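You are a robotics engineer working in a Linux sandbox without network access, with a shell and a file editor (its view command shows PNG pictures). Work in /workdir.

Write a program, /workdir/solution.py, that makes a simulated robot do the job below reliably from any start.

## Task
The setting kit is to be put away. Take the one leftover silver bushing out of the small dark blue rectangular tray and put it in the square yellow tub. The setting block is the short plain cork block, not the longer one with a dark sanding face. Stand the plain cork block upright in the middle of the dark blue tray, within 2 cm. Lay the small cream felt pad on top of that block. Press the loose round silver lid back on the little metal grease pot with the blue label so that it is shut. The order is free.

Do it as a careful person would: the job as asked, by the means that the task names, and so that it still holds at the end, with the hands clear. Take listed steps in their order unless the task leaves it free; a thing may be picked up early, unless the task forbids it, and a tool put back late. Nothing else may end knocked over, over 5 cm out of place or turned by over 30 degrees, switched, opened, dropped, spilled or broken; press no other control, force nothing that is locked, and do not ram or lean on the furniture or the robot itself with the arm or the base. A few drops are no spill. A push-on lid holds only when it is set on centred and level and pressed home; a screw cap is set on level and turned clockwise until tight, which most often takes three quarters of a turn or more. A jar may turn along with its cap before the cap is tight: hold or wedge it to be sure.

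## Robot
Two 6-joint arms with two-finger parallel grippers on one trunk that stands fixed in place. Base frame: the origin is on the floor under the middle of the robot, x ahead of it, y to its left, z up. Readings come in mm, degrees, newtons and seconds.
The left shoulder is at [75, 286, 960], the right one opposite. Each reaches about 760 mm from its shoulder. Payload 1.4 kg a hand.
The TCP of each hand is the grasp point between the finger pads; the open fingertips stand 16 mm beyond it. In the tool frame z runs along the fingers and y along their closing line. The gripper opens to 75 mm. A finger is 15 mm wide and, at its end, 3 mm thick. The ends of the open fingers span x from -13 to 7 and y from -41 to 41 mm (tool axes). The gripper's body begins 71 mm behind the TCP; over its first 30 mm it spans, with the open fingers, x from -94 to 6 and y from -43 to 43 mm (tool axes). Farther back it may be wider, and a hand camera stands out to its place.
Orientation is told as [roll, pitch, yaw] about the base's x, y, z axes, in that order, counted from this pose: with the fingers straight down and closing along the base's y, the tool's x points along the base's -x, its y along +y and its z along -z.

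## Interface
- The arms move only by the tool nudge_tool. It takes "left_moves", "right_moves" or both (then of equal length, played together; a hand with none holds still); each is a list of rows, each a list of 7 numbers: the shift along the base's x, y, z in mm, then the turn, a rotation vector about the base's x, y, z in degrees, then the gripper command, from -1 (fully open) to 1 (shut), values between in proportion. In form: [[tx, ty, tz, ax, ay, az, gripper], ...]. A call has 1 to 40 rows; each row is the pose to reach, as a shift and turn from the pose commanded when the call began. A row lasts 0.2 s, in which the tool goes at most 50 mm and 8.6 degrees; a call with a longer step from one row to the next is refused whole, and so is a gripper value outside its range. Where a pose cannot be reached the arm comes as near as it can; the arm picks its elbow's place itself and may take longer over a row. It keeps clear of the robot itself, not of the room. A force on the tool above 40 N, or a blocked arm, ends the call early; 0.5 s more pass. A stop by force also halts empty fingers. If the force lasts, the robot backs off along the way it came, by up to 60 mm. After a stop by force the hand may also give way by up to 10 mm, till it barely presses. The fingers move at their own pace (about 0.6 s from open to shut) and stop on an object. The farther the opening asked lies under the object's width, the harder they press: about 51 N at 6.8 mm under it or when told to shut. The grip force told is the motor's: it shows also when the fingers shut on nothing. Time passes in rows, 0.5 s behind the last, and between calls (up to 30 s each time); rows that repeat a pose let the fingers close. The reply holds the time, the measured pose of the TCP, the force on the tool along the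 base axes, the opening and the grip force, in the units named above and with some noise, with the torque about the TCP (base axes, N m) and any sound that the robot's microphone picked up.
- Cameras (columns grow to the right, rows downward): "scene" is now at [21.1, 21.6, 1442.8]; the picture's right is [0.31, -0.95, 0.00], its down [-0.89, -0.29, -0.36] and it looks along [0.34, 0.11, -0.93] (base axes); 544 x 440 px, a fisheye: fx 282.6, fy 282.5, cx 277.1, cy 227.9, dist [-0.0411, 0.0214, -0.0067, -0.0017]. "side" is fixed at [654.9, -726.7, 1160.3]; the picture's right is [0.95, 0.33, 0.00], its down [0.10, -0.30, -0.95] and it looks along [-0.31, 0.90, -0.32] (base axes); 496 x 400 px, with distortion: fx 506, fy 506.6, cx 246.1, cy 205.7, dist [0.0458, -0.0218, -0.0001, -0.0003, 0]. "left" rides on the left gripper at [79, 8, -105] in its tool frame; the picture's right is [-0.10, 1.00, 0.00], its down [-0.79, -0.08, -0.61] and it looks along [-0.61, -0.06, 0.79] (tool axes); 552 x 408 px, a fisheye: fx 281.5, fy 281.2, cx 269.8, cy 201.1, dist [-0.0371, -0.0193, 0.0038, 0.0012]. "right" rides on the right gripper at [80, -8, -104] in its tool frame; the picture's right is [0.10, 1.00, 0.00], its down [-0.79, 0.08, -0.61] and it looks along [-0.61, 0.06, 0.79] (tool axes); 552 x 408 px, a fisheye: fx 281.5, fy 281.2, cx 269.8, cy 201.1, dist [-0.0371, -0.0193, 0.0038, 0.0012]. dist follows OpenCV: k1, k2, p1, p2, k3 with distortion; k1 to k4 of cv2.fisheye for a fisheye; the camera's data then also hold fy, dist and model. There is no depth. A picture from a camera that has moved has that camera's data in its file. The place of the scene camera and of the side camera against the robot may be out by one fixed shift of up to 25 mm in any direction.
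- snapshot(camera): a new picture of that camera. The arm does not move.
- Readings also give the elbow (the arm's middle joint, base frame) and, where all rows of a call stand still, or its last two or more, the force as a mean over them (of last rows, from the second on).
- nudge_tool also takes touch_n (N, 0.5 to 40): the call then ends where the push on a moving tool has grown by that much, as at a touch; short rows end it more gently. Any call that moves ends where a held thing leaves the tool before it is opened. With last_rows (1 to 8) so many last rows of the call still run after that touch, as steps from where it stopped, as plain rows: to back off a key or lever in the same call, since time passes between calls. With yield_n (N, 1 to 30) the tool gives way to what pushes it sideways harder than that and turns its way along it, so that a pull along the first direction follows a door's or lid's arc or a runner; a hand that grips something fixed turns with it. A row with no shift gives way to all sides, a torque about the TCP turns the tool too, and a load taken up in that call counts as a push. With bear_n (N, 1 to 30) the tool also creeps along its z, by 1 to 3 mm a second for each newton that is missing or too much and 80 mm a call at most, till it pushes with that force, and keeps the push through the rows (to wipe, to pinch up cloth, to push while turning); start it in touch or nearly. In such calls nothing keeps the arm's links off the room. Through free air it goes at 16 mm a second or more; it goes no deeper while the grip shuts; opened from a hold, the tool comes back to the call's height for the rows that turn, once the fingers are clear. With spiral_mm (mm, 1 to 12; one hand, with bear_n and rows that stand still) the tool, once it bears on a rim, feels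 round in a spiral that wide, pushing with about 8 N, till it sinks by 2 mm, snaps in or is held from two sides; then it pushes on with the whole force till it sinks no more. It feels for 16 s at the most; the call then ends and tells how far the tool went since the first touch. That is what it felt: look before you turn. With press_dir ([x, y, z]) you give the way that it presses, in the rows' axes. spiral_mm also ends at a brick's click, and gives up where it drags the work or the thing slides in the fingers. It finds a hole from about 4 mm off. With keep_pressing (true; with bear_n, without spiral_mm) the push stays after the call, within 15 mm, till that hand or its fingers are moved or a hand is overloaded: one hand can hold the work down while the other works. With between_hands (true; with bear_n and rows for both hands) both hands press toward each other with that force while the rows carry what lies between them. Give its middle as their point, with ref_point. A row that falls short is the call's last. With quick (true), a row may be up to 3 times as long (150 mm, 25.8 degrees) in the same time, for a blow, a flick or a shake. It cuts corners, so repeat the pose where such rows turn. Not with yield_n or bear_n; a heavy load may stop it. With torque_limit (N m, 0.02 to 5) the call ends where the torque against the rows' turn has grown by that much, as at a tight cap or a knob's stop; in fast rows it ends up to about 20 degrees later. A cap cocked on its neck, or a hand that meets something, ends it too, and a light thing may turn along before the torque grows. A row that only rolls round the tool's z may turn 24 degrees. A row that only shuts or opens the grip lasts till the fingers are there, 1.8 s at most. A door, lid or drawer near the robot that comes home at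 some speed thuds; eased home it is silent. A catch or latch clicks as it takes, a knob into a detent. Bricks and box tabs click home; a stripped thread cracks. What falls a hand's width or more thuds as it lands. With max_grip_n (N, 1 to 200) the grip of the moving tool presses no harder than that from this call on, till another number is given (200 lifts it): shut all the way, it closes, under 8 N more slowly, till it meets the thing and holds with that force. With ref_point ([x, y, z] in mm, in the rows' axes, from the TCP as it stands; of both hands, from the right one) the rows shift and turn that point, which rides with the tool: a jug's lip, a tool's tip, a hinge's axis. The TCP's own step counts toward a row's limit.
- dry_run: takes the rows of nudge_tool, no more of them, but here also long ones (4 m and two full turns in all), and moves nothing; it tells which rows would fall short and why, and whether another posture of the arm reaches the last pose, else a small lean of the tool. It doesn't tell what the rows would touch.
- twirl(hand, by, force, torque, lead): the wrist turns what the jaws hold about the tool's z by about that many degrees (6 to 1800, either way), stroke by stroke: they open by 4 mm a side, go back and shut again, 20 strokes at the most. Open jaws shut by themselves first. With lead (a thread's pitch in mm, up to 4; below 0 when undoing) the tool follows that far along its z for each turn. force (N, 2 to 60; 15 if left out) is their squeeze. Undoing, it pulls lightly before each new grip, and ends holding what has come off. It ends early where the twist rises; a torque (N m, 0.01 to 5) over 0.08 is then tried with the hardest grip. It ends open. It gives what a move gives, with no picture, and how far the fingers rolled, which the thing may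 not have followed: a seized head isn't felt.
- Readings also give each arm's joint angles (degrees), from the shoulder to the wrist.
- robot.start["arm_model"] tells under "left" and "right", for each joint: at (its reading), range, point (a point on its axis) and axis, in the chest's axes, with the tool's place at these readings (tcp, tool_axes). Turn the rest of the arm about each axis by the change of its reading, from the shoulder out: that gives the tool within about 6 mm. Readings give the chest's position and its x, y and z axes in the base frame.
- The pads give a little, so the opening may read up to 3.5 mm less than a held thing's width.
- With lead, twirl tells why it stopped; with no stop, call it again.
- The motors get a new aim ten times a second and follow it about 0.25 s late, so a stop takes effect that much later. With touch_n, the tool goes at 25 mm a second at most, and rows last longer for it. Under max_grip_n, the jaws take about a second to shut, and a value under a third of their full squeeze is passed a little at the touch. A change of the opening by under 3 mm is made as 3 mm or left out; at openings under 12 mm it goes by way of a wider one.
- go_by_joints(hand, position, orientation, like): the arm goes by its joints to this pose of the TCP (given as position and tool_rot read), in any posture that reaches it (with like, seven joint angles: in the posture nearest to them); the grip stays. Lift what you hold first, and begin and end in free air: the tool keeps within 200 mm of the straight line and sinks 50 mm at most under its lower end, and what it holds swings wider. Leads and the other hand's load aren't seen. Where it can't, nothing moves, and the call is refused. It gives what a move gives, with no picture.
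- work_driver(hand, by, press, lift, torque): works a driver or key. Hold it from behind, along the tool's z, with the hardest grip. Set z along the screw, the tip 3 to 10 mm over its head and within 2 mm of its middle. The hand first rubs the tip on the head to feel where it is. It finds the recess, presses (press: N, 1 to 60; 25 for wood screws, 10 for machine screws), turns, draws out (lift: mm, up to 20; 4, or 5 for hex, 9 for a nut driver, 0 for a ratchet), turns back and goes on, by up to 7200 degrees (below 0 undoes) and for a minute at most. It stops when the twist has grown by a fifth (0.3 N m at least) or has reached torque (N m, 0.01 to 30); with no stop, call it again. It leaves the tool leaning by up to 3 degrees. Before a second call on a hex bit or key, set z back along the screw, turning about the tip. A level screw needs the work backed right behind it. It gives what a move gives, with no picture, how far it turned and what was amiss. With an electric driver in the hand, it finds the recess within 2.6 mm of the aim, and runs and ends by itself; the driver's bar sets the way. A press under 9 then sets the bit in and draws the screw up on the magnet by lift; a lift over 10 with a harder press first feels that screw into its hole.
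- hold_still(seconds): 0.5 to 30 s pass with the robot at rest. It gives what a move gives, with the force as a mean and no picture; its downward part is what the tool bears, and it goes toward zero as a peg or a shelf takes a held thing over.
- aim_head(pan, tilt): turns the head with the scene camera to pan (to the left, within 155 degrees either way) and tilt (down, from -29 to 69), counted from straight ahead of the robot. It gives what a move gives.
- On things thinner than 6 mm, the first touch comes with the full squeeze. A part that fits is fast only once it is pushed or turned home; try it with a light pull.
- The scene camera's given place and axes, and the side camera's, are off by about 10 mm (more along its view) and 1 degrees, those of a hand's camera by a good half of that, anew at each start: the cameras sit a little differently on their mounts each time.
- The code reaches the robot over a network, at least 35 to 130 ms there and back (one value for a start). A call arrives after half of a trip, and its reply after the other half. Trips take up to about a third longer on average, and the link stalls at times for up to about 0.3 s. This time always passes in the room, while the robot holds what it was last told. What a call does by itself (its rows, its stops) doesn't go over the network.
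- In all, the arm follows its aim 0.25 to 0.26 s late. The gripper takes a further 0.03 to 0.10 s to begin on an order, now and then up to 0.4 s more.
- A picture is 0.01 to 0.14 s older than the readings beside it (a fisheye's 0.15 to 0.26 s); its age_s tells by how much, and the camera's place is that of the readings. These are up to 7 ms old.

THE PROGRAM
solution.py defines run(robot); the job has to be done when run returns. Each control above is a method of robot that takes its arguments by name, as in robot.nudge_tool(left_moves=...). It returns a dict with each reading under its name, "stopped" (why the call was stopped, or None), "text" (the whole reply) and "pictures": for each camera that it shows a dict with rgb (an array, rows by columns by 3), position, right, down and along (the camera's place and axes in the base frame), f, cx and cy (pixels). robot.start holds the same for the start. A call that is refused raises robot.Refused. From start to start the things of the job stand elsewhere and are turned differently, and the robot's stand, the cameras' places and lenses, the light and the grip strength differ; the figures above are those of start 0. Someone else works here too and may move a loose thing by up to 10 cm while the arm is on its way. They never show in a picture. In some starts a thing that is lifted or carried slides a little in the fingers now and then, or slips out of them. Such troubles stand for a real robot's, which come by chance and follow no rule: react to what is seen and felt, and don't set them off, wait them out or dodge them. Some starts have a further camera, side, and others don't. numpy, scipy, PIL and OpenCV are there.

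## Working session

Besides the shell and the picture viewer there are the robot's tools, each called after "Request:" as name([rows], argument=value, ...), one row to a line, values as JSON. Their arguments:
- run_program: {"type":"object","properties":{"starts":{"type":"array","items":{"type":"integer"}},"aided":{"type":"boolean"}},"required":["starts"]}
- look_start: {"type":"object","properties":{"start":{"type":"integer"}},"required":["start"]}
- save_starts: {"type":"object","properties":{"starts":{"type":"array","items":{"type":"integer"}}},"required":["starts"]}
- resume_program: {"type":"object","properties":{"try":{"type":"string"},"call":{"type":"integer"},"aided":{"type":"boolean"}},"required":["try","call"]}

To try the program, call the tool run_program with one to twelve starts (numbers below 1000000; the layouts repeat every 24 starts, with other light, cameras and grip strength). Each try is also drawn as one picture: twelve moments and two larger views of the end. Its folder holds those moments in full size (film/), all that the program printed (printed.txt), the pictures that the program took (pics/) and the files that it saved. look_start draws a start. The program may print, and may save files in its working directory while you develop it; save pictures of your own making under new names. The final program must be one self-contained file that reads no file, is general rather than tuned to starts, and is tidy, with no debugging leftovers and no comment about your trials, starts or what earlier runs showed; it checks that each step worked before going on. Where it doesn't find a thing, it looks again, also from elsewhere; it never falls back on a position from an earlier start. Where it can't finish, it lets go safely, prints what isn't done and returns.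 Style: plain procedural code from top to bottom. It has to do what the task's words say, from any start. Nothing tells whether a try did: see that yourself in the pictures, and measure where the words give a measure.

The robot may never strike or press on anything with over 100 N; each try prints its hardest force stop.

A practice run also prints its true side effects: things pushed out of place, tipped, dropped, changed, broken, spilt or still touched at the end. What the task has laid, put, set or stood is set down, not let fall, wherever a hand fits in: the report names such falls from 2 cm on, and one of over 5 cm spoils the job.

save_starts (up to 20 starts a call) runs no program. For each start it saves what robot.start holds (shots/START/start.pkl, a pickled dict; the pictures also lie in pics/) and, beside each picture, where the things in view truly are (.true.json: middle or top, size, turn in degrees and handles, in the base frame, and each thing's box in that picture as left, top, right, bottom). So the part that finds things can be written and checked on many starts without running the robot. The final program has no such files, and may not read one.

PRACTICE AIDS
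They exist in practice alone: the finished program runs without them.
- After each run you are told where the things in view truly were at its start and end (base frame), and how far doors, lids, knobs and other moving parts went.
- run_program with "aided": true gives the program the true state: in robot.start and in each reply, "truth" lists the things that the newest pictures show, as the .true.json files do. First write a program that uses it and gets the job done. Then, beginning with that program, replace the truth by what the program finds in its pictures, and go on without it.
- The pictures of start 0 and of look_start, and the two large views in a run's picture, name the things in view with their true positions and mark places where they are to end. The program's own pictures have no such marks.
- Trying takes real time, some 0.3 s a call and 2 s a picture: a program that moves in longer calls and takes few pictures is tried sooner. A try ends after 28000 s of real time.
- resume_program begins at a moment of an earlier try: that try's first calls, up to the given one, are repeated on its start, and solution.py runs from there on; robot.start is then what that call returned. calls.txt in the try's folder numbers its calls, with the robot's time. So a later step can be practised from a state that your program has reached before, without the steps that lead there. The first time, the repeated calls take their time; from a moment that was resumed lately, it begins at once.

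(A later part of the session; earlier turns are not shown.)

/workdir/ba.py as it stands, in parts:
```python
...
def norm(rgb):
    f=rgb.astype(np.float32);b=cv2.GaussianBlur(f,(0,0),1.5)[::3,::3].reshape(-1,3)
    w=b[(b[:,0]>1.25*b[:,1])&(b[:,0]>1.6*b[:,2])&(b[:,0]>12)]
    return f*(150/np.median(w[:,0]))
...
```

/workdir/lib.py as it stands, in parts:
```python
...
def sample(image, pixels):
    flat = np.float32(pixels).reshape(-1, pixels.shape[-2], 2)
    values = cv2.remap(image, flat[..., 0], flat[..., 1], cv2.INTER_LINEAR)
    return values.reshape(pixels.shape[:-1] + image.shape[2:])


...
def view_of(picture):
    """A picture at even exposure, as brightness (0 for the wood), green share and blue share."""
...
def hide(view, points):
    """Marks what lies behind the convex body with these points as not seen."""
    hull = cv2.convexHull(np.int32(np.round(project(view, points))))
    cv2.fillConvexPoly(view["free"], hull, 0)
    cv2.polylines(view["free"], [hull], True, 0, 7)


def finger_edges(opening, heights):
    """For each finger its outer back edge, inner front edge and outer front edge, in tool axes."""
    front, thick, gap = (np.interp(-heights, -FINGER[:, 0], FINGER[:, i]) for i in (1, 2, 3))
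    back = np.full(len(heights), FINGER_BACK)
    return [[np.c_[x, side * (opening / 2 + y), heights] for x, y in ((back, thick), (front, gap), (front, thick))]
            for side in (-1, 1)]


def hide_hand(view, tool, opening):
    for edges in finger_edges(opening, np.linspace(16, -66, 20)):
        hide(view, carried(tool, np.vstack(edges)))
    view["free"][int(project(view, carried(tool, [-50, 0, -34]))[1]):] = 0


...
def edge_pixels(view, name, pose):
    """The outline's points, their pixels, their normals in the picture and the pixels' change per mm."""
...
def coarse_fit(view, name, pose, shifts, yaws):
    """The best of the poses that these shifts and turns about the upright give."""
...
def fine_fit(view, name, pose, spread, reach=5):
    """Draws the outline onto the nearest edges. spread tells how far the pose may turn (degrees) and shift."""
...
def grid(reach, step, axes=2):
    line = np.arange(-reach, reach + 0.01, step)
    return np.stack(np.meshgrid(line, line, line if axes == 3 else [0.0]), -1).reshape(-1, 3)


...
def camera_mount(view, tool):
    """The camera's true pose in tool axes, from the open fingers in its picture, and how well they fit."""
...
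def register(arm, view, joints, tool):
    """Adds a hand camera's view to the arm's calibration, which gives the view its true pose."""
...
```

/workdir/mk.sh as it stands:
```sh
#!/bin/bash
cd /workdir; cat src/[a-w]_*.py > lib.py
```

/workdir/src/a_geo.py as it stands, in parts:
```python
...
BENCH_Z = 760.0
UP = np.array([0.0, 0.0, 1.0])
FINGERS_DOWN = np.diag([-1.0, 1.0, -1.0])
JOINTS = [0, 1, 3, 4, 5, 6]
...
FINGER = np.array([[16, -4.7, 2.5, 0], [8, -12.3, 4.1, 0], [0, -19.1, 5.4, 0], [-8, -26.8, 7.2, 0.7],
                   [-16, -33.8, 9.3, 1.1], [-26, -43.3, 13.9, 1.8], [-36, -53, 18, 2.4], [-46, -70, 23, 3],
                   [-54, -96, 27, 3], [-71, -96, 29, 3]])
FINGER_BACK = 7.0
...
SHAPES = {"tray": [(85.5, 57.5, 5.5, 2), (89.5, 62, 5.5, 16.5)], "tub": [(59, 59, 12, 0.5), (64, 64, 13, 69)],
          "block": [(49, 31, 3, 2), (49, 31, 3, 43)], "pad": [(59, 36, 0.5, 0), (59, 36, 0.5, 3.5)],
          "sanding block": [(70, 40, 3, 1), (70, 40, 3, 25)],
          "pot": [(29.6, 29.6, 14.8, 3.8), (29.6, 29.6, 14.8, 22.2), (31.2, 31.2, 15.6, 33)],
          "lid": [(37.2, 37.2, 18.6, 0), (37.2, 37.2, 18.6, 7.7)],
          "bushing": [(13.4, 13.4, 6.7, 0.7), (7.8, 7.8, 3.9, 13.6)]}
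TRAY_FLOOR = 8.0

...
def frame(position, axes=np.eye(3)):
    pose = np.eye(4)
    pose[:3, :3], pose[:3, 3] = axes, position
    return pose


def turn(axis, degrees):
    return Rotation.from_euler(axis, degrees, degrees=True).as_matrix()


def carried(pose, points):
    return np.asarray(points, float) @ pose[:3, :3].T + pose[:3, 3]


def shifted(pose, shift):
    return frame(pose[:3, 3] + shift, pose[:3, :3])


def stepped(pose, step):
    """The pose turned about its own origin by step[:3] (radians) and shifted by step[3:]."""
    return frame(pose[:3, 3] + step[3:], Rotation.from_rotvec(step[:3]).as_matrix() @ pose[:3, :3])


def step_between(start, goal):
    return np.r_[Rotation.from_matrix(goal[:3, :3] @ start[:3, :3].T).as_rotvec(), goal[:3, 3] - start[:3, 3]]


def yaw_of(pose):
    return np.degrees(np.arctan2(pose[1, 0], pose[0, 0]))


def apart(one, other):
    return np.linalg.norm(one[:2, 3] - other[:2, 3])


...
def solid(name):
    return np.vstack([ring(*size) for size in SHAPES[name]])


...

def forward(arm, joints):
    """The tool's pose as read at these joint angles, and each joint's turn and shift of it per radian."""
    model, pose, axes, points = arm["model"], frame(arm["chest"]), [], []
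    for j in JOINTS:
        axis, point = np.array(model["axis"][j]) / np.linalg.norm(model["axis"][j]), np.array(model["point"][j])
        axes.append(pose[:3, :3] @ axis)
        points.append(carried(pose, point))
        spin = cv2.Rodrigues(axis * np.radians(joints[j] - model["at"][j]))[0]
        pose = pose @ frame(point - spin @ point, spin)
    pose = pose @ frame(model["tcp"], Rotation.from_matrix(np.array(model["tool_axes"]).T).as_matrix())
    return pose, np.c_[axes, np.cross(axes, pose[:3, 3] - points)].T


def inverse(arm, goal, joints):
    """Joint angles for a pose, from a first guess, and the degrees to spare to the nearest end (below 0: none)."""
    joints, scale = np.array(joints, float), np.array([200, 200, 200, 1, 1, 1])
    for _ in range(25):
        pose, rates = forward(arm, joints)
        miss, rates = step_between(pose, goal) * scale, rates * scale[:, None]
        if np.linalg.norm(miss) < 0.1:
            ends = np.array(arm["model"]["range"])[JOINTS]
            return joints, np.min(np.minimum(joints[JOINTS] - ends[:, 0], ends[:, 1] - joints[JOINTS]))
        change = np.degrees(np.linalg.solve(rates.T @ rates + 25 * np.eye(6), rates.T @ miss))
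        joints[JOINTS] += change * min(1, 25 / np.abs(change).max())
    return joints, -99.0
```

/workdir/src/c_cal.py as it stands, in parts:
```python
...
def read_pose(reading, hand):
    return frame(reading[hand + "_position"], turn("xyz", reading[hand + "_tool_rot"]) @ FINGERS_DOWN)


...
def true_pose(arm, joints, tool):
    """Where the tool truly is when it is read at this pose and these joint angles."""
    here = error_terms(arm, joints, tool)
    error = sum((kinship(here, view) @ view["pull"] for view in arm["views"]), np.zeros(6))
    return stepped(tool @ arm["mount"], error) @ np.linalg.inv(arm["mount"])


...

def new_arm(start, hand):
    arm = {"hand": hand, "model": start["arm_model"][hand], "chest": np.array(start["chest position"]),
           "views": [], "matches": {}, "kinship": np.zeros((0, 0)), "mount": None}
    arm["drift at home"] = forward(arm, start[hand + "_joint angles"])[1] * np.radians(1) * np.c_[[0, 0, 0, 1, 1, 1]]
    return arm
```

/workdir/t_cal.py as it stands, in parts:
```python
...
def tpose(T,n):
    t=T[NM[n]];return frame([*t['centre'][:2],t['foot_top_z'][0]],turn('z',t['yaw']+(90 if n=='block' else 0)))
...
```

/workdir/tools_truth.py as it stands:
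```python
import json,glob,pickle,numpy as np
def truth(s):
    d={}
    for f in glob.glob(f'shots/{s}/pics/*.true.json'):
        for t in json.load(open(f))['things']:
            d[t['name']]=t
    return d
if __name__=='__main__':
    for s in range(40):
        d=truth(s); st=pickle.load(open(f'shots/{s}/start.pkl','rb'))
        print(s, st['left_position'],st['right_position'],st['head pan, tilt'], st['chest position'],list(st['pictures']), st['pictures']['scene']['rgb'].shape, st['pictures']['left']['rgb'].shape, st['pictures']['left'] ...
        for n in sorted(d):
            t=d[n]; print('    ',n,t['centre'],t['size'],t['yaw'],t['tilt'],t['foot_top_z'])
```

```bash
cd /workdir; export OMP_NUM_THREADS=1; python3 - <<'E'
s=open('src/a_geo.py').read()
old=s[s.index('def forward'):s.index('def inverse')]
new='''def forward(arm, joints):
    """The tool's pose as read at these joint angles, and each joint's turn and shift of it per radian."""
    pose, axes, points = frame(arm["chest"]), [], []
    for j, axis, point in zip(JOINTS, arm["axes"], arm["points"]):
        axes.append(pose[:3, :3] @ axis)
        points.append(carried(pose, point))
        spin = cv2.Rodrigues(axis * np.radians(joints[j] - arm["home joints"][j]))[0]
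        pose = pose @ frame(point - spin @ point, spin)
    pose = pose @ arm["home"]
    return pose, np.c_[axes, np.cross(axes, pose[:3, 3] - points)].T


'''
s=s.replace(old,new)
s=s.replace('''            ends = np.array(arm["model"]["range"])[JOINTS]
            return joints, np.min(np.minimum(joints[JOINTS] - ends[:, 0], ends[:, 1] - joints[JOINTS]))''','''            return joints, min(np.min(joints[JOINTS] - arm["ends"][:, 0]), np.min(arm["ends"][:, 1] - joints[JOINTS]))''')
s=s.replace('''    return frame(pose[:3, 3] + step[3:], Rotation.from_rotvec(step[:3]).as_matrix() @ pose[:3, :3])''','''    return frame(pose[:3, 3] + step[3:], cv2.Rodrigues(np.float64(step[:3]))[0] @ pose[:3, :3])''')
open('src/a_geo.py','w').write(s)
s=open('src/c_cal.py').read()
old=s[s.index('def new_arm'):]
new='''def new_arm(robot, hand, things):
    """All that is known of one arm. Both arms share the dictionary of the things' poses."""
    model = robot.start["arm_model"][hand]
    axes = np.array(model["axis"])[JOINTS]
    arm = {"robot": robot, "hand": hand, "side": 1 if hand == "left" else -1, "things": things,
           "chest": np.array(robot.start["chest position"]), "home joints": np.array(model["at"]),
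           "home": frame(model["tcp"], Rotation.from_matrix(np.array(model["tool_axes"]).T).as_matrix()),
           "axes": axes / np.linalg.norm(axes, axis=1, keepdims=True), "points": np.array(model["point"])[JOINTS],
           "ends": np.array(model["range"])[JOINTS], "mount": np.eye(4), "views": [], "matches": {},
           "kinship": np.zeros((0, 0)), "opening": 75, "load": None}
    arm["drift at home"] = forward(arm, model["at"])[1] * np.radians(1) * np.c_[[0, 0, 0, 1, 1, 1]]
    note(arm, robot.start)
    return arm


def note(arm, reply):
    hand = arm["hand"]
    arm.update(tool=read_pose(reply, hand), joints=np.array(reply[hand + "_joint angles"]),
               width=reply[hand + "_gripper_width"], force=np.array(reply[hand + "_ft_force"]), reply=reply)


def hand_pose(arm):
    return true_pose(arm, arm["joints"], arm["tool"])


'''
s=s.replace(old,new)
open('src/c_cal.py','w').write(s)
E
cat > src/e_move.py <<'E'
# ---------------------------------------------------------------- moving

def leaning(yaw, lean):
    """Tool axes: fingers down, leant away from the camera, and turned about the upright."""
    return turn("z", yaw) @ turn("y", -lean) @ FINGERS_DOWN


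def azimuth(arm, point):
    return np.degrees(np.arctan2(*(point - arm["points"][0])[1::-1]))


def wrapped(degrees):
    return (degrees + 180) % 360 - 180


def aim_for(arm, goal):
    """The pose and joint angles to be read when the tool truly is at the goal, and the degrees to spare."""
    swing = azimuth(arm, goal[:3, 3])
    aim, joints = goal, [swing, 55, 0, 65, 70, 90, wrapped(swing - yaw_of(goal @ frame(0, FINGERS_DOWN)))]
    joints, spare = inverse(arm, aim, joints)
    for _ in range(2 if spare > -20 else 0):
        aim = stepped(aim, step_between(true_pose(arm, joints, aim), goal))
        joints, spare = inverse(arm, aim, joints)
    return aim, joints, spare


def send(arm, steps, **options):
    """Plays steps (turn and shift from where the hand is) with the opening asked. Tells whether all ran."""
    grip = float(np.clip(1 - arm["opening"] / 37.5, -1, 1))
    rows = [[*map(float, step[3:]), *map(float, np.degrees(step[:3])), grip] for step in steps]
    note(arm, arm["robot"].nudge_tool(**{arm["hand"] + "_moves": rows}, **options))
    return not arm["reply"]["stopped"]


def straight(step, pace):
    """A step cut into rows of at most pace mm, and one row of rest."""
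    count = int(max(np.linalg.norm(step[3:]) / pace, np.degrees(np.linalg.norm(step[:3])) / 6)) + 1
    return [step * min(i / count, 1) for i in range(1, count + 2)]


def reach(arm, goal, within=3.0, pace=25, tries=5):
    """Goes straight to a true pose and corrects for the joints' friction. Tells whether it got there."""
    for attempt in range(tries + 1):
        step = step_between(hand_pose(arm), goal)
        if np.linalg.norm(step[3:]) < within and np.degrees(np.linalg.norm(step[:3])) < 0.5 + within / 2:
            return True
        if attempt == tries or not send(arm, straight(step, pace)[:40]):
            return False


def grip(arm, opening, **options):
    arm["opening"] = opening
    return send(arm, [np.zeros(6)] * 2, **options)


def hand_points(opening):
    """Points on the fingers, the gripper's body and the camera, in tool axes."""
    edges = [line for lines in finger_edges(opening, np.arange(16, -71, -3.0)) for line in lines]
    faces = [(edges[i] + edges[i + 2]) / 2 for i in (0, 3)]
    body = np.stack(np.meshgrid(np.linspace(-96, 8, 7), np.linspace(-45, 45, 6), [-71, -101]), -1).reshape(-1, 3)
    return np.vstack([*edges, *faces, body, grid(1, 1, 3) * [16, 24, 16] + [79, 0, -105]])


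def clearance(things, points, but):
    """The least distance from the points to the things. The tray and the tub are only walls."""
    least = 99.0
    for name, pose in things.items():
        if name not in but:
            length, width, radius, _ = np.max(SHAPES[name], axis=0)
            local = (points - pose[:3, 3]) @ pose[:3, :3]
            out = np.abs(local[:, :2]) - [length / 2 - radius, width / 2 - radius]
            beside = np.linalg.norm(np.maximum(out, 0), axis=1) + np.minimum(out.max(1), 0) - radius
            if name in ("tray", "tub"):
                beside = np.abs(beside + 1.5) - 1.5
            gaps = np.c_[beside, local[:, 2] - HEIGHTS[name]]
            least = min(least, np.min(np.linalg.norm(np.maximum(gaps, 0), axis=1) + np.minimum(gaps.max(1), 0)))
    return least


def swept(arm, start, goal):
    """True poses on the way that the joints take from one true pose to another, close enough for rows."""
    first, last = aim_for(arm, start)[1], aim_for(arm, goal)[1]
    joints = np.linspace(first, last, 9)
    poses = [true_pose(arm, angles, forward(arm, angles)[0]) for angles in joints]
    return poses


def underside(arm, pose):
    """How far the hand and its load reach below the TCP."""
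    points = hand_points(arm["width"])
    if arm["load"]:
        points = np.vstack([points, carried(arm["held"], solid(arm["load"]))])
    return -np.min(points @ pose[2, :3])


def travel(arm, goal, within=3.0):
    """Rises above all that stands near the way, swings over by the joints and comes down to a true pose."""
    start = hand_pose(arm)
    way = swept(arm, start, goal)
    floor = max([BENCH_Z + 15] + [pose[2, 3] + HEIGHTS[name] for name, pose in arm["things"].items()
                                  if name != arm["load"] and min(apart(pose, at) for at in way) < 140]) + 20
    start, over = (shifted(at, UP * max(0, floor + underside(arm, at) - at[2, 3])) for at in (start, goal))
    if not reach(arm, start, 6):
        return False
    here, steps, last = hand_pose(arm), [], None
    way = [shifted(at, UP * max(0, floor + underside(arm, at) - at[2, 3])) for at in swept(arm, here, over)]
    for one, other in zip([here] + way[1:], way[1:]):
        steps += [step_between(here, stepped(one, part)) for part in straight(step_between(one, other), 40)[:-1]]
    return send(arm, steps[:40]) and reach(arm, over, max(within, 6)) and reach(arm, goal, within)


E
python3 - <<'E'
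s=open('/workdir/src/a_geo.py').read()
s=s.replace('TRAY_FLOOR = 8.0','HEIGHTS = {"tray": 19, "tub": 70, "block": 45, "pad": 4, "sanding block": 26, "pot": 33, "lid": 9, "bushing": 14}\nTRAY_FLOOR = 8.0')
open('/workdir/src/a_geo.py','w').write(s)
E
```

```text
(no output)
```

```bash
cd /workdir; export OMP_NUM_THREADS=1; python3 - <<'E'
s=open('src/e_move.py').read()
s=s[:s.index('def swept')]
s+='''def lift_for(arm, pose, height):
    """The shift upward that brings the hand and its load from this pose to above that height."""
    points = hand_points(arm["width"])
    if arm["load"]:
        points = np.vstack([points, carried(arm["held"], solid(arm["load"]))])
    return UP * max(0, height - carried(pose, points)[:, 2].min())


def swept(arm, goal):
    """Poses, each as read and true, on the way that the joints take to a true pose."""
    way = [(joints, forward(arm, joints)[0]) for joints in np.linspace(arm["joints"], aim_for(arm, goal)[1], 7)]
    return [(tool, true_pose(arm, joints, tool)) for joints, tool in way]


def travel(arm, goal, within=4.0):
    """Rises above all that stands near the way, swings over by the joints and comes down to a true pose."""
    way = swept(arm, goal)
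    height = 20 + max([BENCH_Z + 15] + [pose[2, 3] + HEIGHTS[name] for name, pose in arm["things"].items()
                                        if name != arm["load"] and min(apart(pose, at) for _, at in way) < 140])
    start, over = (shifted(pose, lift_for(arm, pose, height)) for pose in (hand_pose(arm), goal))
    if not reach(arm, start, 8):
        return False
    for _ in range(3):
        way = [arm["tool"]] + [shifted(tool, lift_for(arm, pose, height)) for tool, pose in swept(arm, over)[1:]]
        steps = [step_between(way[0], stepped(one, part)) for one, other in zip(way, way[1:])
                 for part in straight(step_between(one, other), 40)[:-1]]
        if not send(arm, (steps + steps[-1:])[:40]):
            return False
        if len(steps) <= 40:
            break
    return reach(arm, over, 10) and reach(arm, goal, within)


def park(arm):
    return travel(arm, frame([270, 410 * arm["side"], 940], leaning(25 * arm["side"], 0)), 15)


'''
open('src/e_move.py','w').write(s)
E
cat > src/d_find.py <<'E'
# ---------------------------------------------------------------- finding things

def upright(point, yaw=0):
    return frame(point, turn("z", yaw))


def track(view, name, pose, distance=16):
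    """The thing's pose where it shows near the pose expected, else None."""
    round_one = name in ROUND
    pose = coarse_fit(view, name, pose, grid(distance, 2), [0] if round_one else [-8, -4, 0, 4, 8])
    fit = fine_fit(view, name, pose, [0, 0, 0 if round_one else 10, 10, 10, 0])
    return fit["pose"] if fit["support"] > 0.6 and fit["shown"] > 0.4 else None


def notice(arm, view):
    """Brings the poses of the things up to date from a view, and tells which of them it shows."""
    things, seen = arm["things"], set()
    for name, pose in TRUTH().items():
        if name == arm["load"] or np.linalg.norm(view["pose"][:3, 3] - pose[:3, 3]) > 420:
            continue
        if sample(view["free"], edge_pixels(view, name, pose)[1]).mean() < 0.4:
            continue
        pose = track(view, name, pose)
        if pose is not None:
            things[name] = pose
            seen.add(name)
    return seen


E
cat > src/f_look.py <<'E'
# ---------------------------------------------------------------- looking

def snap(arm):
    view = view_of(arm["robot"].snapshot(camera=arm["hand"])["pictures"][arm["hand"]])
    view.update(tool=arm["tool"], joints=arm["joints"], width=arm["width"])
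    return view


def place_view(arm, view):
    """Masks the hand in a view and gives the view its true pose."""
    hide_hand(view, view["pose"] @ np.linalg.inv(arm["mount"]), view["width"])
    register(arm, view, view["joints"], view["tool"])


def look(arm):
    view = snap(arm)
    place_view(arm, view)
    if arm["load"]:
        view = dict(view, free=view["free"].copy())
        hide(view, carried(hand_pose(arm) @ arm["held"], solid(arm["load"])))
    return notice(arm, view)


def survey(arm):
    """Looks over the arm's side of the bench in several postures, which also calibrates the arm."""
    views = []
    for x, y, z, yaw, lean in SURVEY:
        if travel(arm, frame([x, y * arm["side"], z], leaning(yaw * arm["side"], lean)), 15):
            views.append(snap(arm))
    fits = [camera_mount(view, view["tool"]) for view in views]
    first = fits[0][0]
    arm["mount"] = stepped(first, np.median([step_between(first, mount) for mount, _ in fits], axis=0))
    for view in views:
        place_view(arm, view)
    for view in views:
        notice(arm, view)


E
cat > src/g_plan.py <<'E'
# ---------------------------------------------------------------- choosing hand and grasp

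def best_pose(arm, options, opening, but, height):
    """Of (cost, pose) options, the cheapest one that is clear of the things and in reach, also when raised."""
    points, rated, best = hand_points(opening), [], (np.inf, None)
    for cost, pose in options:
        twist = wrapped(yaw_of(pose @ frame(0, FINGERS_DOWN)) - azimuth(arm, pose[:3, 3]))
        if abs(twist) < 110 and np.linalg.norm((pose[:3, 3] - arm["points"][0])[:2]) < 740:
            gap = clearance(arm["things"], carried(pose, points), but)
            if gap > 2:
                rated.append((cost + (twist / 70) ** 2 + (max(0, 8 - gap) / 2.5) ** 2, pose))
    for cost, pose in sorted(rated, key=lambda option: option[0]):
        if cost >= best[0]:
            break
        spare = aim_for(arm, shifted(pose, UP * (height - pose[2, 3])))[2]
        spare = min(spare, aim_for(arm, pose)[2]) if spare > 2 else spare
        cost += (max(0, 10 - spare) / 4) ** 2
        if spare > 2 and cost < best[0]:
            best = cost, pose
    return best


def grasps(name, pose):
    """Groups of (cost, tool pose) options; those of a group hold the thing alike."""
    height, middle = GRASPS[name]["tips"], GRASPS[name]["middle"]
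    for lean in (10, 0, 20, 30):
        options = []
        for yaw in range(0, 360, 15 if name in ROUND else 90):
            axes = leaning(yaw_of(pose) + yaw, lean)
            lowest = min(axes[2] @ [x, 0, 16] for x in (FINGER[0, 1], FINGER_BACK))
            cost = ((lean - 8) / 15) ** 2 + (0 if name in ROUND or yaw % 180 == 0 else GRASPS[name]["crosswise"])
            options.append((cost, frame(pose[:3, 3] + [*-(axes @ middle)[:2], height - lowest], axes)))
        yield from [options] if name in ROUND else [[option] for option in options]


def spots(things, name, held):
    """(cost, tool pose) options that set a thing, held like this, in its place."""
    target = things[TARGETS[name]]
    if name == "bushing":
        return tub_spots(target)
    turns = {"lid": range(0, 360, 15), "block": [a + b for a in (0, 180) for b in (0, -9, 9, -18, 18)],
             "pad": range(0, 360, 15)}[name]
    rise = {"lid": HEIGHTS["pot"] - 2, "block": TRAY_FLOOR, "pad": HEIGHTS["block"]}[name]
    return [(0 if name == "lid" else (wrapped(2 * yaw) / 40) ** 2,
             upright(target[:3, 3] + rise * UP, yaw_of(target) + yaw) @ np.linalg.inv(held)) for yaw in turns]


def tub_spots(tub):
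    options = []
    for lean in range(10, 60, 5):
        points = hand_points(16) @ leaning(0, lean).T
        lowest = points[:, 2].min()
        for depth in range(52, 20, -4):
            inside = points[points[:, 2] < lowest + depth + 4, 0]
            pose = frame([-(inside.min() + inside.max()) / 2, 0, HEIGHTS["tub"] - depth - lowest], leaning(0, lean))
            cost = ((52 - depth) / 3) ** 2 / 2 + ((lean - 20) / 25) ** 2
            options += [(cost, tub @ upright(0, yaw) @ pose) for yaw in range(0, 360, 15)]
    return options


def opening_for(name, held):
    return min(75, np.ptp(carried(held, solid(name))[:, 1]) + 22)


def best_spot(arm, name, held):
    opening = 16 if name == "bushing" else opening_for(name, held)
    return best_pose(arm, spots(arm["things"], name, held), opening, {name} if name != "pad" else {name, "block"}, 875)


def plan(arms, name):
    """The arm and the thing's pose in its tool axes that suit both taking it and setting it down, or None."""
    pose, best, choice = arms[0]["things"][name], np.inf, None
    for arm in arms:
        for options in grasps(name, pose):
            opening = opening_for(name, np.linalg.inv(options[0][1]) @ pose)
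            cost, grasp = best_pose(arm, options, opening, {name}, 865)
            if cost < best:
                held = np.linalg.inv(grasp) @ pose
                cost += best_spot(arm, name, held)[0]
                if cost < best:
                    best, choice = cost, (arm, held)
    return choice


E
python3 - <<'E'
s=open('/workdir/src/a_geo.py').read()
s=s.replace('TRAY_FLOOR = 8.0','''TRAY_FLOOR = 8.0
ROUND = ("pot", "lid", "bushing")
TARGETS = {"lid": "pot", "bushing": "tub", "block": "tray", "pad": "block"}

# The fingertips' height over the thing's foot, the tool point over its middle, the squeeze, the cost of a crosswise grasp.
GRASPS = {"lid": {"tips": 1.0, "middle": [0, 0, 12], "squeeze": 200},
          "bushing": {"tips": 5.5, "middle": [0, 0, 12], "squeeze": 200},
          "block": {"tips": 22, "middle": [-2, 0, 4], "squeeze": 200, "crosswise": 1},
          "pad": {"tips": 0.0, "middle": [1, 0, 14], "squeeze": 8, "crosswise": 8}}

# Postures of the left hand's first look round (x, y, z, yaw, lean); the right hand's are their mirror image.
SURVEY = [(335, 270, 905, 45, 0), (440, 290, 885, -10, 10), (535, 240, 895, 10, 27), (505, 120, 890, -50, 25),
          (410, 90, 870, -90, 5), (335, 70, 915, 0, 0)]''')
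open('/workdir/src/a_geo.py','w').write(s)
E
./mk.sh
cat > t_plan.py <<'E'
import pickle,sys,time,types,numpy as np,lib
from lib import *
from t_cal import tpose,truth
np.set_printoptions(precision=1,suppress=True,linewidth=200)
def desc(arm,p):
    a=p[:3,:3]@FINGERS_DOWN
    return f"twist {wrapped(yaw_of(frame(0,a))-azimuth(arm,p[:3,3])):4.0f} lean {np.degrees(np.arccos(a[2,2])):3.0f} z {p[2,3]:.0f} spare {aim_for(arm,shifted(p,UP*(870-p[2,3])))[2]:3.0f}"
for s in map(int,sys.argv[1:]):
    st=pickle.load(open(f'shots/{s}/start.pkl','rb'));T={}
    for k in range(s%24,80,24): T.update(truth(k))
    things={}
    for n in SHAPES:
        try: things[n]=tpose(T,n)
        except KeyError: print('no',n)
    things['pad']=things['pad']@upright(0,-4.5)
    rb=types.SimpleNamespace(start=st);arms=[new_arm(rb,h,things) for h in('left','right')]
    if s==0:
        for a in arms: print([aim_for(a,frame([x,y*a['side'],z],leaning(yaw*a['side'],lean)))[2].round() for x,y,z,yaw,lean in SURVEY])
    for n in TARGETS:
        t=time.time();c=plan(arms,n)
        if c is None: print(s,n,'NONE');continue
        arm,held=c;cost,spot=best_spot(arm,n,held);g=things[n]@np.linalg.inv(held)
        print(s,f'{n:8s}',f"{arm['hand']:5s}",desc(arm,g),f'op {opening_for(n,held):.0f} ->',desc(arm,spot),f'cost {cost:.1f} gap {clearance(things,carried(spot,hand_points(16)),{n}):.1f} t {time.time()-t:.1f}', f"fall {carried(spot@held,solid(n))[:,2].min()-762:.0f}" if n=='bushing' else '')
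        things[n]=spot@held
        if n=='bushing': things.pop(n)
E
python3 t_plan.py 0 1 2 3 4 5
```

```text
no sanding block
[np.float64(29.0), np.float64(37.0), np.float64(49.0), np.float64(44.0), np.float64(-186.0), np.float64(20.0)]
[np.float64(29.0), np.float64(37.0), np.float64(49.0), np.float64(44.0), np.float64(28.0), np.float64(20.0)]
0 lid      left  twist   -5 lean  10 z 778 spare  36 op 59 -> twist    4 lean  10 z 809 spare  38 cost 0.0 gap -1.0 t 0.3 
0 bushing  right twist   29 lean  20 z 791 spare  32 op 35 -> twist   20 lean  45 z 794 spare  22 cost 3.6 gap 4.1 t 2.0 fall 11
0 block    right twist   47 lean  20 z 799 spare  43 op 53 -> twist  -55 lean  20 z 807 spare  13 cost 0.8 gap 20.2 t 0.2 
0 pad      left  twist   37 lean  20 z 777 spare  25 op 58 -> twist   13 lean  20 z 830 spare  26 cost 0.0 gap 0.0 t 0.2 
1 lid      left  twist   -5 lean  10 z 778 spare  38 op 59 -> twist    3 lean  10 z 809 spare  25 cost 0.0 gap -1.0 t 0.3 
1 bushing  right twist    6 lean  10 z 790 spare  42 op 35 -> twist    1 lean  30 z 795 spare  32 cost 0.7 gap 6.2 t 8.4 fall 11
1 block    right twist   35 lean  10 z 799 spare  42 op 71 -> twist    4 lean  10 z 807 spare  41 cost 0.0 gap 23.9 t 0.1 
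1 pad      right twist  -80 lean  10 z 777 spare  33 op 58 -> twist  -86 lean  10 z 830 spare  32 cost 1.5 gap -0.0 t 0.2 
2 lid      left  twist  -12 lean  10 z 778 spare  40 op 59 -> twist    7 lean  10 z 809 spare  43 cost 0.0 gap -1.0 t 0.2 
2 bushing  right twist   94 lean  10 z 790 spare  27 op 35 -> twist    8 lean  35 z 795 spare  39 cost 1.0 gap 6.0 t 12.9 fall 11
2 block    right twist   -3 lean  10 z 799 spare  47 op 53 -> twist   -0 lean  10 z 807 spare  40 cost 0.0 gap 20.7 t 0.1 
2 pad      right twist   88 lean  10 z 777 spare  22 op 58 -> twist   -0 lean  10 z 830 spare  40 cost 0.0 gap 0.0 t 0.1 
no sanding block
3 lid      left  twist    1 lean  10 z 778 spare  34 op 59 -> twist    4 lean  10 z 809 spare  32 cost 0.0 gap -1.0 t 0.3 
3 bushing  right twist  -28 lean  10 z 790 spare  18 op 35 -> twist   -3 lean  40 z 795 spare  37 cost 2.3 gap 4.8 t 2.4 fall 12
3 block    right twist   -8 lean  10 z 799 spare  36 op 71 -> twist  -29 lean  10 z 807 spare  14 cost 0.2 gap 23.9 t 0.1 
3 pad      right twist    1 lean  20 z 777 spare  33 op 58 -> twist   62 lean  20 z 830 spare  22 cost 0.8 gap -0.0 t 0.1 
no sanding block
4 lid      left  twist   -5 lean  10 z 778 spare  36 op 59 -> twist    1 lean  10 z 809 spare  31 cost 0.0 gap -1.0 t 0.3 
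4 bushing  right twist   27 lean  20 z 791 spare  33 op 35 -> twist    3 lean  50 z 794 spare  37 cost 5.7 gap 2.8 t 10.3 fall 11
4 block    right twist  -42 lean  10 z 799 spare  35 op 53 -> twist  -56 lean  10 z 807 spare  11 cost 0.9 gap 19.9 t 0.1 
4 pad      right twist   75 lean  10 z 777 spare  23 op 58 -> twist  -56 lean  10 z 830 spare  11 cost 0.7 gap -0.0 t 0.2 
5 lid      left  twist   49 lean  10 z 778 spare  37 op 59 -> twist    4 lean  10 z 809 spare  38 cost 0.0 gap -1.0 t 0.2 
5 bushing  right twist  -44 lean  10 z 790 spare  18 op 35 -> twist  -40 lean  30 z 795 spare  34 cost 1.0 gap 6.2 t 4.1 fall 11
5 block    right twist   12 lean  10 z 799 spare  46 op 71 -> twist  -48 lean  10 z 807 spare  19 cost 0.5 gap 23.9 t 0.2 
5 pad      right twist   41 lean  10 z 777 spare  34 op 58 -> twist   43 lean  10 z 830 spare  19 cost 0.4 gap -0.0 t 0.1 
```

```bash
cd /workdir; export OMP_NUM_THREADS=1; df -h /workdir | tail -1; head -12 runs/004_start2/calls.txt; du -sh runs/004_start2; python3 - <<'E'
s=open('src/e_move.py').read()
old=s[s.index('    swing = azimuth(arm, goal'):s.index('    joints, spare = inverse(arm, aim, joints)\n    for')]
new='''    swing, twist = azimuth(arm, goal[:3, 3]), twist_of(arm, goal)
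    aim, joints = goal, [-arm["side"] * swing, 55, 0, 65, 70, 90, arm["side"] * twist]
'''
s=s.replace(old,new)
s=s.replace('''def aim_for(''','''def twist_of(arm, pose):
    """How far the hand is turned from pointing along its arm."""
    return wrapped(yaw_of(pose @ frame(0, FINGERS_DOWN)) - azimuth(arm, pose[:3, 3]))


def aim_for(''')
open('src/e_move.py','w').write(s)
s=open('src/g_plan.py').read()
s=s.replace('''        twist = wrapped(yaw_of(pose @ frame(0, FINGERS_DOWN)) - azimuth(arm, pose[:3, 3]))
''','''        twist = twist_of(arm, pose)
''')
old=s[s.index('def grasps'):s.index('def spots')]
new='''def grasps(name, pose):
    """Groups of (cost, tool pose) options; after any grasp of a group the thing can be set down alike."""
    groups = {}
    for lean in (10, 0, 20, 30):
        for yaw in range(0, 360, 15 if name in ROUND else 90):
            axes = leaning(yaw_of(pose) + yaw, lean)
            lowest = min(axes[2] @ [x, 0, 16] for x in (FINGER[0, 1], FINGER_BACK))
            grasp = frame(pose[:3, 3] + [*-(axes @ GRASPS[name]["middle"])[:2], GRASPS[name]["tips"] - lowest], axes)
            cost = ((lean - 8) / 15) ** 2 + (0 if name in ROUND or yaw % 180 == 0 else GRASPS[name]["crosswise"])
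            groups.setdefault({"bushing": 0, "lid": lean}.get(name, (lean, yaw)), []).append((cost, grasp))
    return groups.values()


'''
s=s.replace(old,new)
s=s.replace("for depth in range(52, 20, -4):","for depth in range(49, 21, -3):").replace("cost = ((52 - depth) / 3) ** 2 / 2","cost = ((50 - depth) / 3) ** 2")
open('src/g_plan.py','w').write(s)
E
cat > src/h_job.py <<'E'
# ---------------------------------------------------------------- taking and setting down

def take(arm, name, held):
    things = arm["things"]
    arm["opening"] = opening_for(name, held)
    grasp = lambda: things[name] @ np.linalg.inv(held)
    print(name, arm["hand"], "travel", travel(arm, shifted(grasp(), 60 * UP)), look(arm))
    print("  near", reach(arm, shifted(grasp(), (HEIGHTS[name] - GRASPS[name]["tips"] + 10) * UP), 2), look(arm))
    print("  over", reach(arm, shifted(grasp(), (HEIGHTS[name] - GRASPS[name]["tips"] + 4) * UP), 1.5), ERR(arm, grasp()))
    print("  at", reach(arm, grasp(), 1.0, 8), ERR(arm, grasp()), arm["force"])
    if name == "pad":
        for i in range(3):
            send(arm, straight(np.array([0, 0, 0, 0, 0, -3.0]), 3))
            print("  push", ERR(arm, grasp()), arm["force"])
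        look(arm)
        print("  after look", ERR(arm, grasp()))
    grip(arm, 0, max_grip_n=GRASPS[name]["squeeze"])
    send(arm, [np.zeros(6)] * 3)
    print("  shut", arm["width"], arm["reply"][arm["hand"] + "_grip_force"], ERR(arm, grasp()), look(arm))
    arm["load"], arm["held"] = name, np.linalg.inv(hand_pose(arm)) @ things[name]
    print("  held", step_between(held, arm["held"]) * [57, 57, 57, 1, 1, 1])
    print("  lift", reach(arm, shifted(hand_pose(arm), 30 * UP), 5), arm["width"])
    look(arm)


def put(arm, name):
    things = arm["things"]
    spot = best_spot(arm, name, arm["held"])[1]
    target = TARGETS[name]
    relative = np.linalg.inv(things[target]) @ spot
    goal = lambda: things[target] @ relative
    print(name, "carry", travel(arm, shifted(goal(), (75 if name == "bushing" else 40) * UP)), arm["width"], look(arm))
    print("  near", reach(arm, shifted(goal(), (60 if name == "bushing" else 14) * UP), 1.5), look(arm), ERR(arm, goal()))
    if name == "lid":
        print("  over", reach(arm, shifted(goal(), 4 * UP), 0.7, 4, 8), ERR(arm, goal()), look(arm), ERR(arm, goal()))
        for i in range(6):
            send(arm, straight(np.array([0, 0, 0, 0, 0, -3.0]), 3))
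            print("  push", ERR(arm, goal()), arm["force"], SOUND(arm))
        look(arm)
        for force in (10, 20, 30):
            send(arm, [np.zeros(6)] * 8, bear_n=force, press_dir=[0, 0, -1])
            print("  bear", force, ERR(arm, goal()), arm["force"], SOUND(arm))
        look(arm)
    else:
        print("  at", reach(arm, goal(), 1.5, 12), ERR(arm, goal()), arm["force"])
        if name != "bushing":
            send(arm, straight(np.array([0, 0, 0, 0, 0, -3.0]), 3))
            print("  push", ERR(arm, goal()), arm["force"])
        look(arm)
    grip(arm, 16 if name == "bushing" else opening_for(name, arm["held"]), max_grip_n=200)
    print("  open", arm["width"], ERR(arm, goal()), SOUND(arm))
    things[name], arm["load"] = hand_pose(arm) @ arm["held"], None
    print("  up", reach(arm, shifted(hand_pose(arm), (70 if name == "bushing" else 55) * UP), 5), look(arm))
    if name == "bushing":
        things.pop(name, None)


def run(robot):
    things = {}
    arms = [new_arm(robot, hand, things) for hand in ("left", "right")]
    ARMS[:] = arms
    park(arms[1])
    survey(arms[0])
    park(arms[0])
    survey(arms[1])
    active = arms[1]
    print(list(things))
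    for name in ("bushing", "block", "pad", "lid"):
        arm, held = plan(arms, name)
        if arm is not active:
            park(active)
            active = arm
            note(arm, robot.nudge_tool(**{arm["hand"] + "_moves": [[0, 0, 0, 0, 0, 0, -1]]}))
        take(arm, name, held)
        put(arm, name)
    park(active)


E
cat > src/z_dev.py <<'E'
# ================================================================ development harness
import pickle, time, traceback
np.set_printoptions(precision=1, suppress=True, linewidth=200)
NM = {'tray': 'bit tray', 'tub': 'parts tub', 'block': 'plain cork block', 'pad': 'felt pad', 'pot': 'grease pot',
      'lid': 'lid', 'bushing': 'tuner bushing', 'sanding block': 'sanding block'}
DEV = {'truth': {}, 'log': [], 'n': 0}
ARMS = []


def TRUTH():
    out = {}
    for n, k in NM.items():
        t = DEV['truth'].get(k)
        if t:
            out[n] = upright([*t['centre'][:2], t['foot_top_z'][0]], t['yaw'] + {'block': 90, 'pad': -4.5}.get(n, 0))
    return out


def ERR(arm, goal):
    return step_between(goal, hand_pose(arm)) * [57.3, 57.3, 57.3, 1, 1, 1]


def SOUND(arm):
    return [l for l in arm['reply']['text'].split('\n') if not l.startswith(('time', 'left', 'right', 'chest', 'head', 'truth'))]


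class Proxy:
    def __init__(self, robot):
        self.robot, self.start, self.Refused = robot, robot.start, robot.Refused
        self.keep('start', {}, robot.start)

    def keep(self, name, args, reply):
        for t in reply.get('truth') or []:
            DEV['truth'][t['name']] = t
        light = {k: v for k, v in reply.items() if k != 'pictures'}
        light['pictures'] = {c: {k: v for k, v in p.items() if k != 'rgb'} for c, p in (reply.get('pictures') or {}).items()}
        DEV['log'].append((name, args, light, [(a['load'], a.get('held'), a['opening']) for a in ARMS]))
        if reply.get('stopped'):
            print('  STOP', len(DEV['log']) - 1, reply['stopped'])

    def __getattr__(self, name):
        def call(**args):
            reply = getattr(self.robot, name)(**args)
            self.keep(name, args, reply)
            return reply
        return call


_run, _snap = run, snap


def snap(arm):
    view = _snap(arm)
    view['call'] = len(DEV['log']) - 1
    return view


def run(robot):
    t0 = time.process_time()
    try:
        _run(Proxy(robot))
    except Exception:
        traceback.print_exc(file=__import__('sys').stdout)
    views = {a['hand']: {'mount': a['mount'], 'views': [{k: v[k] for k in ('pose', 'call', 'width', 'tool', 'joints')} for v in a['views']]} for a in ARMS}
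    pickle.dump({'log': DEV['log'], 'views': views}, open('log.pkl', 'wb'))
    print('calls', len(DEV['log']), 'pictures', sum(len(a['views']) for a in ARMS), 'cpu', round(time.process_time() - t0))
E
cat > mk.sh <<'E'
#!/bin/bash
cd /workdir; cat src/[a-w]_*.py > lib.py; cat lib.py src/z_dev.py > solution.py
E
./mk.sh; python3 t_plan.py 0 4 | cut -c1-200
```

```text
/dev/vda        252G  3.1G   79G   4% /
1 1.8 s nudge_tool
2 2.9 s aim_head
3 3.0 s snapshot
4 6.2 s nudge_tool
5 6.3 s snapshot
6 7.2 s nudge_tool
7 7.3 s snapshot
8 8.3 s nudge_tool
9 8.4 s snapshot
10 11.2 s nudge_tool
11 11.2 s snapshot
12 12.2 s nudge_tool
240M	runs/004_start2
no sanding block
[np.float64(29.0), np.float64(37.0), np.float64(49.0), np.float64(44.0), np.float64(28.0), np.float64(20.0)]
[np.float64(29.0), np.float64(37.0), np.float64(49.0), np.float64(44.0), np.float64(28.0), np.float64(20.0)]
0 lid      left  twist   -5 lean  10 z 778 spare  36 op 59 -> twist    4 lean  10 z 809 spare  38 cost 0.0 gap -1.0 t 0.3 
0 bushing  right twist   29 lean  20 z 791 spare  32 op 35 -> twist   20 lean  45 z 797 spare  22 cost 3.7 gap 4.1 t 1.6 fall 14
0 block    right twist   47 lean  20 z 799 spare  43 op 53 -> twist  -55 lean  20 z 807 spare  13 cost 0.8 gap 20.2 t 0.2 
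0 pad      left  twist   37 lean  20 z 777 spare  25 op 58 -> twist   13 lean  20 z 830 spare  26 cost 0.0 gap 0.0 t 0.2 
no sanding block
4 lid      left  twist   -5 lean  10 z 778 spare  36 op 59 -> twist    1 lean  10 z 809 spare  31 cost 0.0 gap -1.0 t 0.3 
4 bushing  right twist   27 lean  20 z 791 spare  33 op 35 -> twist    3 lean  50 z 797 spare  37 cost 5.8 gap 2.8 t 4.4 fall 14
4 block    right twist  -42 lean  10 z 799 spare  35 op 53 -> twist  -56 lean  10 z 807 spare  11 cost 0.9 gap 19.9 t 0.1 
4 pad      right twist   75 lean  10 z 777 spare  23 op 58 -> twist  -56 lean  10 z 830 spare  11 cost 0.7 gap -0.0 t 0.1 
```

Request:
run_program(starts=[0], aided=true)

```text
start 0: the program ran to its end; ended at 238 s after 200 calls; force stops 0; side effects: none; picture: runs/007_start0/film.png
truly, at the start (base frame, mm): tuner bushing middle [498.0, -19.0, 775.0], turned 31.0 degrees; parts tub middle [641.0, -211.0, 795.0], turned 121.0 degrees; plain cork block middle [469.0, -215.0, 782.0], turned -32.0 degrees; bit tray middle [508.0, -11.0, 769.0], turned -31.0 degrees; felt pad middle [420.0, -91.0, 762.0], turned -6.0 degrees; grease pot middle [420.0, 121.0, 776.0], turned 113.0 degrees; lid middle [470.0, 230.0, 765.0], turned -90.0 degrees
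truly, at the end (base frame, mm): tuner bushing middle [732.0, -161.0, 767.0], turned -7.0 degrees; parts tub middle [622.0, -218.0, 795.0], turned 121.0 degrees; plain cork block middle [508.0, -10.0, 790.0], turned -112.0 degrees; bit tray middle [508.0, -11.0, 769.0], turned -31.0 degrees; felt pad middle [510.0, -9.0, 815.0], turned -18.0 degrees; grease pot middle [413.0, 123.0, 776.0], turned 113.0 degrees; lid middle [413.0, 123.0, 792.0], turned -98.0 degrees; guitar pick middle [633.0, 434.0, 761.0], turned -40.0 degrees; guitar pick middle [631.0, 308.0, 761.0], turned 60.0 degrees; guitar pick middle [648.0, 491.0, 761.0], turned -90.0 degrees; guitar pick middle [659.0, 378.0, 761.0], turned 10.0 degrees; cross screwdriver middle [650.0, -560.0, 775.0], turned -82.0 degrees; sanding block middle [670.0, -330.0, 773.0], turned -20.0 degrees
truly, parts that move: amp volume knob turns from 0 (shut) to 300 (open) degrees: 0 at the start, 0 to 0 on the way, 0 at the end; amp tone knob turns from 0 (shut) to 300 (open) degrees: 150 at the start, 150 to 150 on the way, 150 at the end; amp gain knob turns from 0 (shut) to 300 (open) degrees: 90 at the start, 90 to 90 on the way, 90 at the end; amp power switch turns from -24 (shut) to 24 (open) degrees: -24 at the start, -24 to -24 on the way, -24 at the end
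1 -0.6 24.8]
  at True [ 0.2  0.2 -0.1  0.2 -0.4 -0.9] [0.  0.  0.6]
  shut 31.1 51.1 [ 0.1  0.3 -0.1  0.2  0.1 -1.2] {'tub', 'pad'}
  held [ 0.2 -0.  -0.1  0.1 -0.1 -1.1]
  lift True 31.1
block carry True 31.1 {'tub', 'pad', 'tray'}
  near True {'tub', 'pad', 'tray'} [ 0.1  0.   0.3 -0.7  0.7 15.1]
  at True [-0.1  0.  -0.1  0.5  0.1 -0.5] [0.6 0.  1.6]
  push [-0.1  0.  -0.1  0.5  0.2 -0.6] [-3.7 -2.1  1.6]
  open 53.1 [ 0.  -0.  -0.1  1.   0.7  0. ] []
  up True {'block', 'pad', 'tray'}
pad left travel True {'block', 'pad', 'tray'}
  near True {'block', 'pad', 'tray'}
  over True [ 0.1  0.3 -0.3  0.2  0.3  8.2]
  at False [-0.   0.1 -0.  -0.3 -0.6  3.1] [ 0.1 -0.1  6.4]
  push [-0.   0.1 -0.  -0.1 -0.4  2.9] [ 1.9 -1.7  8.2]
  push [-0.   0.1 -0.   0.1 -0.3  2.7] [ 0.8 -1.1  8.8]
  push [-0.   0.1 -0.   0.1 -0.5  2.6] [0.2 1.6 9.1]
  after look [-0.   0.   0.   0.5 -0.1  3. ]
  shut 34.7 5.4 [-0.4 -0.6 -0.3  2.  -2.4  2.8] {'block', 'pad', 'tray'}
  held [-0.3  0.7  0.1  2.8 -0.1  2.2]
  lift True 34.9
pad carry True 34.9 {'tub', 'block', 'tray'}
  near False {'tub', 'block', 'tray'} [ 0.3  0.3 -0.4  0.1  2.3 11. ]
  at True [ 0.  -0.  -0.1 -0.1 -0.5 -0.3] [-2.5  1.3  0.7]
  push [ 0.  -0.  -0.   0.2 -0.3 -0.5] [ 1.8 -1.7  2.6]
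  open 58.0 [-0.1  0.   0.9  0.  -0.3 -1.4] []
  up True {'tub', 'pad', 'tray'}
lid left travel True {'lid', 'tray', 'block', 'pot', 'pad'}
  near True {'lid', 'tray', 'block', 'pot', 'pad'}
  over False [ 0.1  0.6  0.1 -2.1  0.8 10.6]
  at False [-0.1 -0.3  0.1  1.4 -0.7  2.2] [ 2.7 -1.4  6.8]
  shut 36.9 51.0 [-0.2 -0.3  0.1  1.8 -0.2  1.9] {'lid', 'tray', 'block', 'pot', 'pad'}
  held [-0.1  0.4  0.1  2.   0.1  1.9]
  lift True 36.9
lid carry True 36.9 {'pot', 'tray'}
  near True {'pot'} [ 0.1 -0.  -0.  -0.4  0.8 13.5]
  over True [0.1 0.  0.  0.1 0.4 3.7] set() [0.2 0.  0.1 0.  0.7 3.6]
  push [ 0.  -0.   0.   0.2 -0.1  2.4] [-0.3  0.8  1.8] []
  push [-0.  -0.1  0.   0.6 -0.4  2.2] [-1.1  0.4  2.8] []
  push [-0.4 -0.4 -0.   1.4 -2.2 -0.7] [-0.2  0.4  2.1] []
  push [-0.4 -0.4 -0.   1.3 -2.4 -2.5] [0.6 0.2 5.8] []
  push [-0.4 -0.4 -0.   1.6 -2.2 -2.6] [-0.2  0.2  6. ] []
  push [-0.4 -0.4 -0.   1.8 -2.3 -2.8] [-0.4 -0.4  6.7] []
  bear 10 [-0.4 -0.5  0.   1.9 -2.1 -4.1] [-1.   1.1 12.4] ['heard: snap']
  bear 20 [-0.4 -0.6  0.   2.2 -2.4 -5.3] [-3.9  2.3 19.2] []
  bear 30 [-0.4 -0.7  0.   2.9 -2.8 -6.7] [-6.4  4.1 28.8] []
  open 58.9 [ 0.4  1.2  0.  -4.9  1.9 -1.6] []
  up True {'pot', 'lid'}
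calls 201 pictures 47 cpu 12
```

```bash
cd /workdir; head -40 runs/007_start0/printed.txt; ls runs/007_start0 runs/007_start0/film
```

```text
['tray', 'pot', 'lid', 'pad', 'bushing', 'block', 'tub', 'sanding block']
bushing right travel True {'bushing', 'pot', 'tray'}
  near True {'bushing', 'pot', 'tray'}
  over True [-0.1  0.2 -0.1 -0.9 -0.3 12.2]
  at True [-0.  -0.  -0.1  0.3 -0.8 -0.1] [3.  2.9 1. ]
  shut 8.5 51.0 [ 0.1 -0.1 -0.1  0.7 -0.9 -0.8] {'pot', 'tray'}
  held [-0.1  0.2 -0.1 -1.2  0.8 -0.4]
  lift True 8.5
bushing carry True 8.5 {'tub'}
  near True {'tub'} [ 0.1  0.1  0.2  0.1 -0.2 58.9]
  at False [ 0.1 -0.8 -0.1  2.3  0.9  1.6] [ 5.2 -0.1  3.2]
  open 16.4 [ 0.1 -0.2 -0.1  0.7  0.5  0.2] []
  up True {'bushing'}
block right travel True {'tray', 'block', 'sanding block', 'tub', 'pad'}
  near True {'tray', 'sanding block', 'tub', 'pad', 'bushing'}
  over False [-0.   0.4 -0.2 -1.1 -0.6 24.8]
  at True [ 0.2  0.2 -0.1  0.2 -0.4 -0.9] [0.  0.  0.6]
  shut 31.1 51.1 [ 0.1  0.3 -0.1  0.2  0.1 -1.2] {'tub', 'pad'}
  held [ 0.2 -0.  -0.1  0.1 -0.1 -1.1]
  lift True 31.1
block carry True 31.1 {'tub', 'pad', 'tray'}
  near True {'tub', 'pad', 'tray'} [ 0.1  0.   0.3 -0.7  0.7 15.1]
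  at True [-0.1  0.  -0.1  0.5  0.1 -0.5] [0.6 0.  1.6]
  push [-0.1  0.  -0.1  0.5  0.2 -0.6] [-3.7 -2.1  1.6]
  open 53.1 [ 0.  -0.  -0.1  1.   0.7  0. ] []
  up True {'block', 'pad', 'tray'}
pad left travel True {'block', 'pad', 'tray'}
  near True {'block', 'pad', 'tray'}
  over True [ 0.1  0.3 -0.3  0.2  0.3  8.2]
  at False [-0.   0.1 -0.  -0.3 -0.6  3.1] [ 0.1 -0.1  6.4]
  push [-0.   0.1 -0.  -0.1 -0.4  2.9] [ 1.9 -1.7  8.2]
  push [-0.   0.1 -0.   0.1 -0.3  2.7] [ 0.8 -1.1  8.8]
  push [-0.   0.1 -0.   0.1 -0.5  2.6] [0.2 1.6 9.1]
  after look [-0.   0.   0.   0.5 -0.1  3. ]
  shut 34.7 5.4 [-0.4 -0.6 -0.3  2.  -2.4  2.8] {'block', 'pad', 'tray'}
  held [-0.3  0.7  0.1  2.8 -0.1  2.2]
  lift True 34.9
pad carry True 34.9 {'tub', 'block', 'tray'}
  near False {'tub', 'block', 'tray'} [ 0.3  0.3 -0.4  0.1  2.3 11. ]
  at True [ 0.  -0.  -0.1 -0.1 -0.5 -0.3] [-2.5  1.3  0.7]
runs/007_start0:
calls.txt
film
film.png
log.pkl
pics
printed.txt
solution.py

runs/007_start0/film:
00_0s.png
01_18s.png
02_38s.png
03_57s.png
04_75s.png
05_92s.png
06_103s.png
07_123s.png
08_149s.png
09_176s.png
10_207s.png
11_238s.png
```

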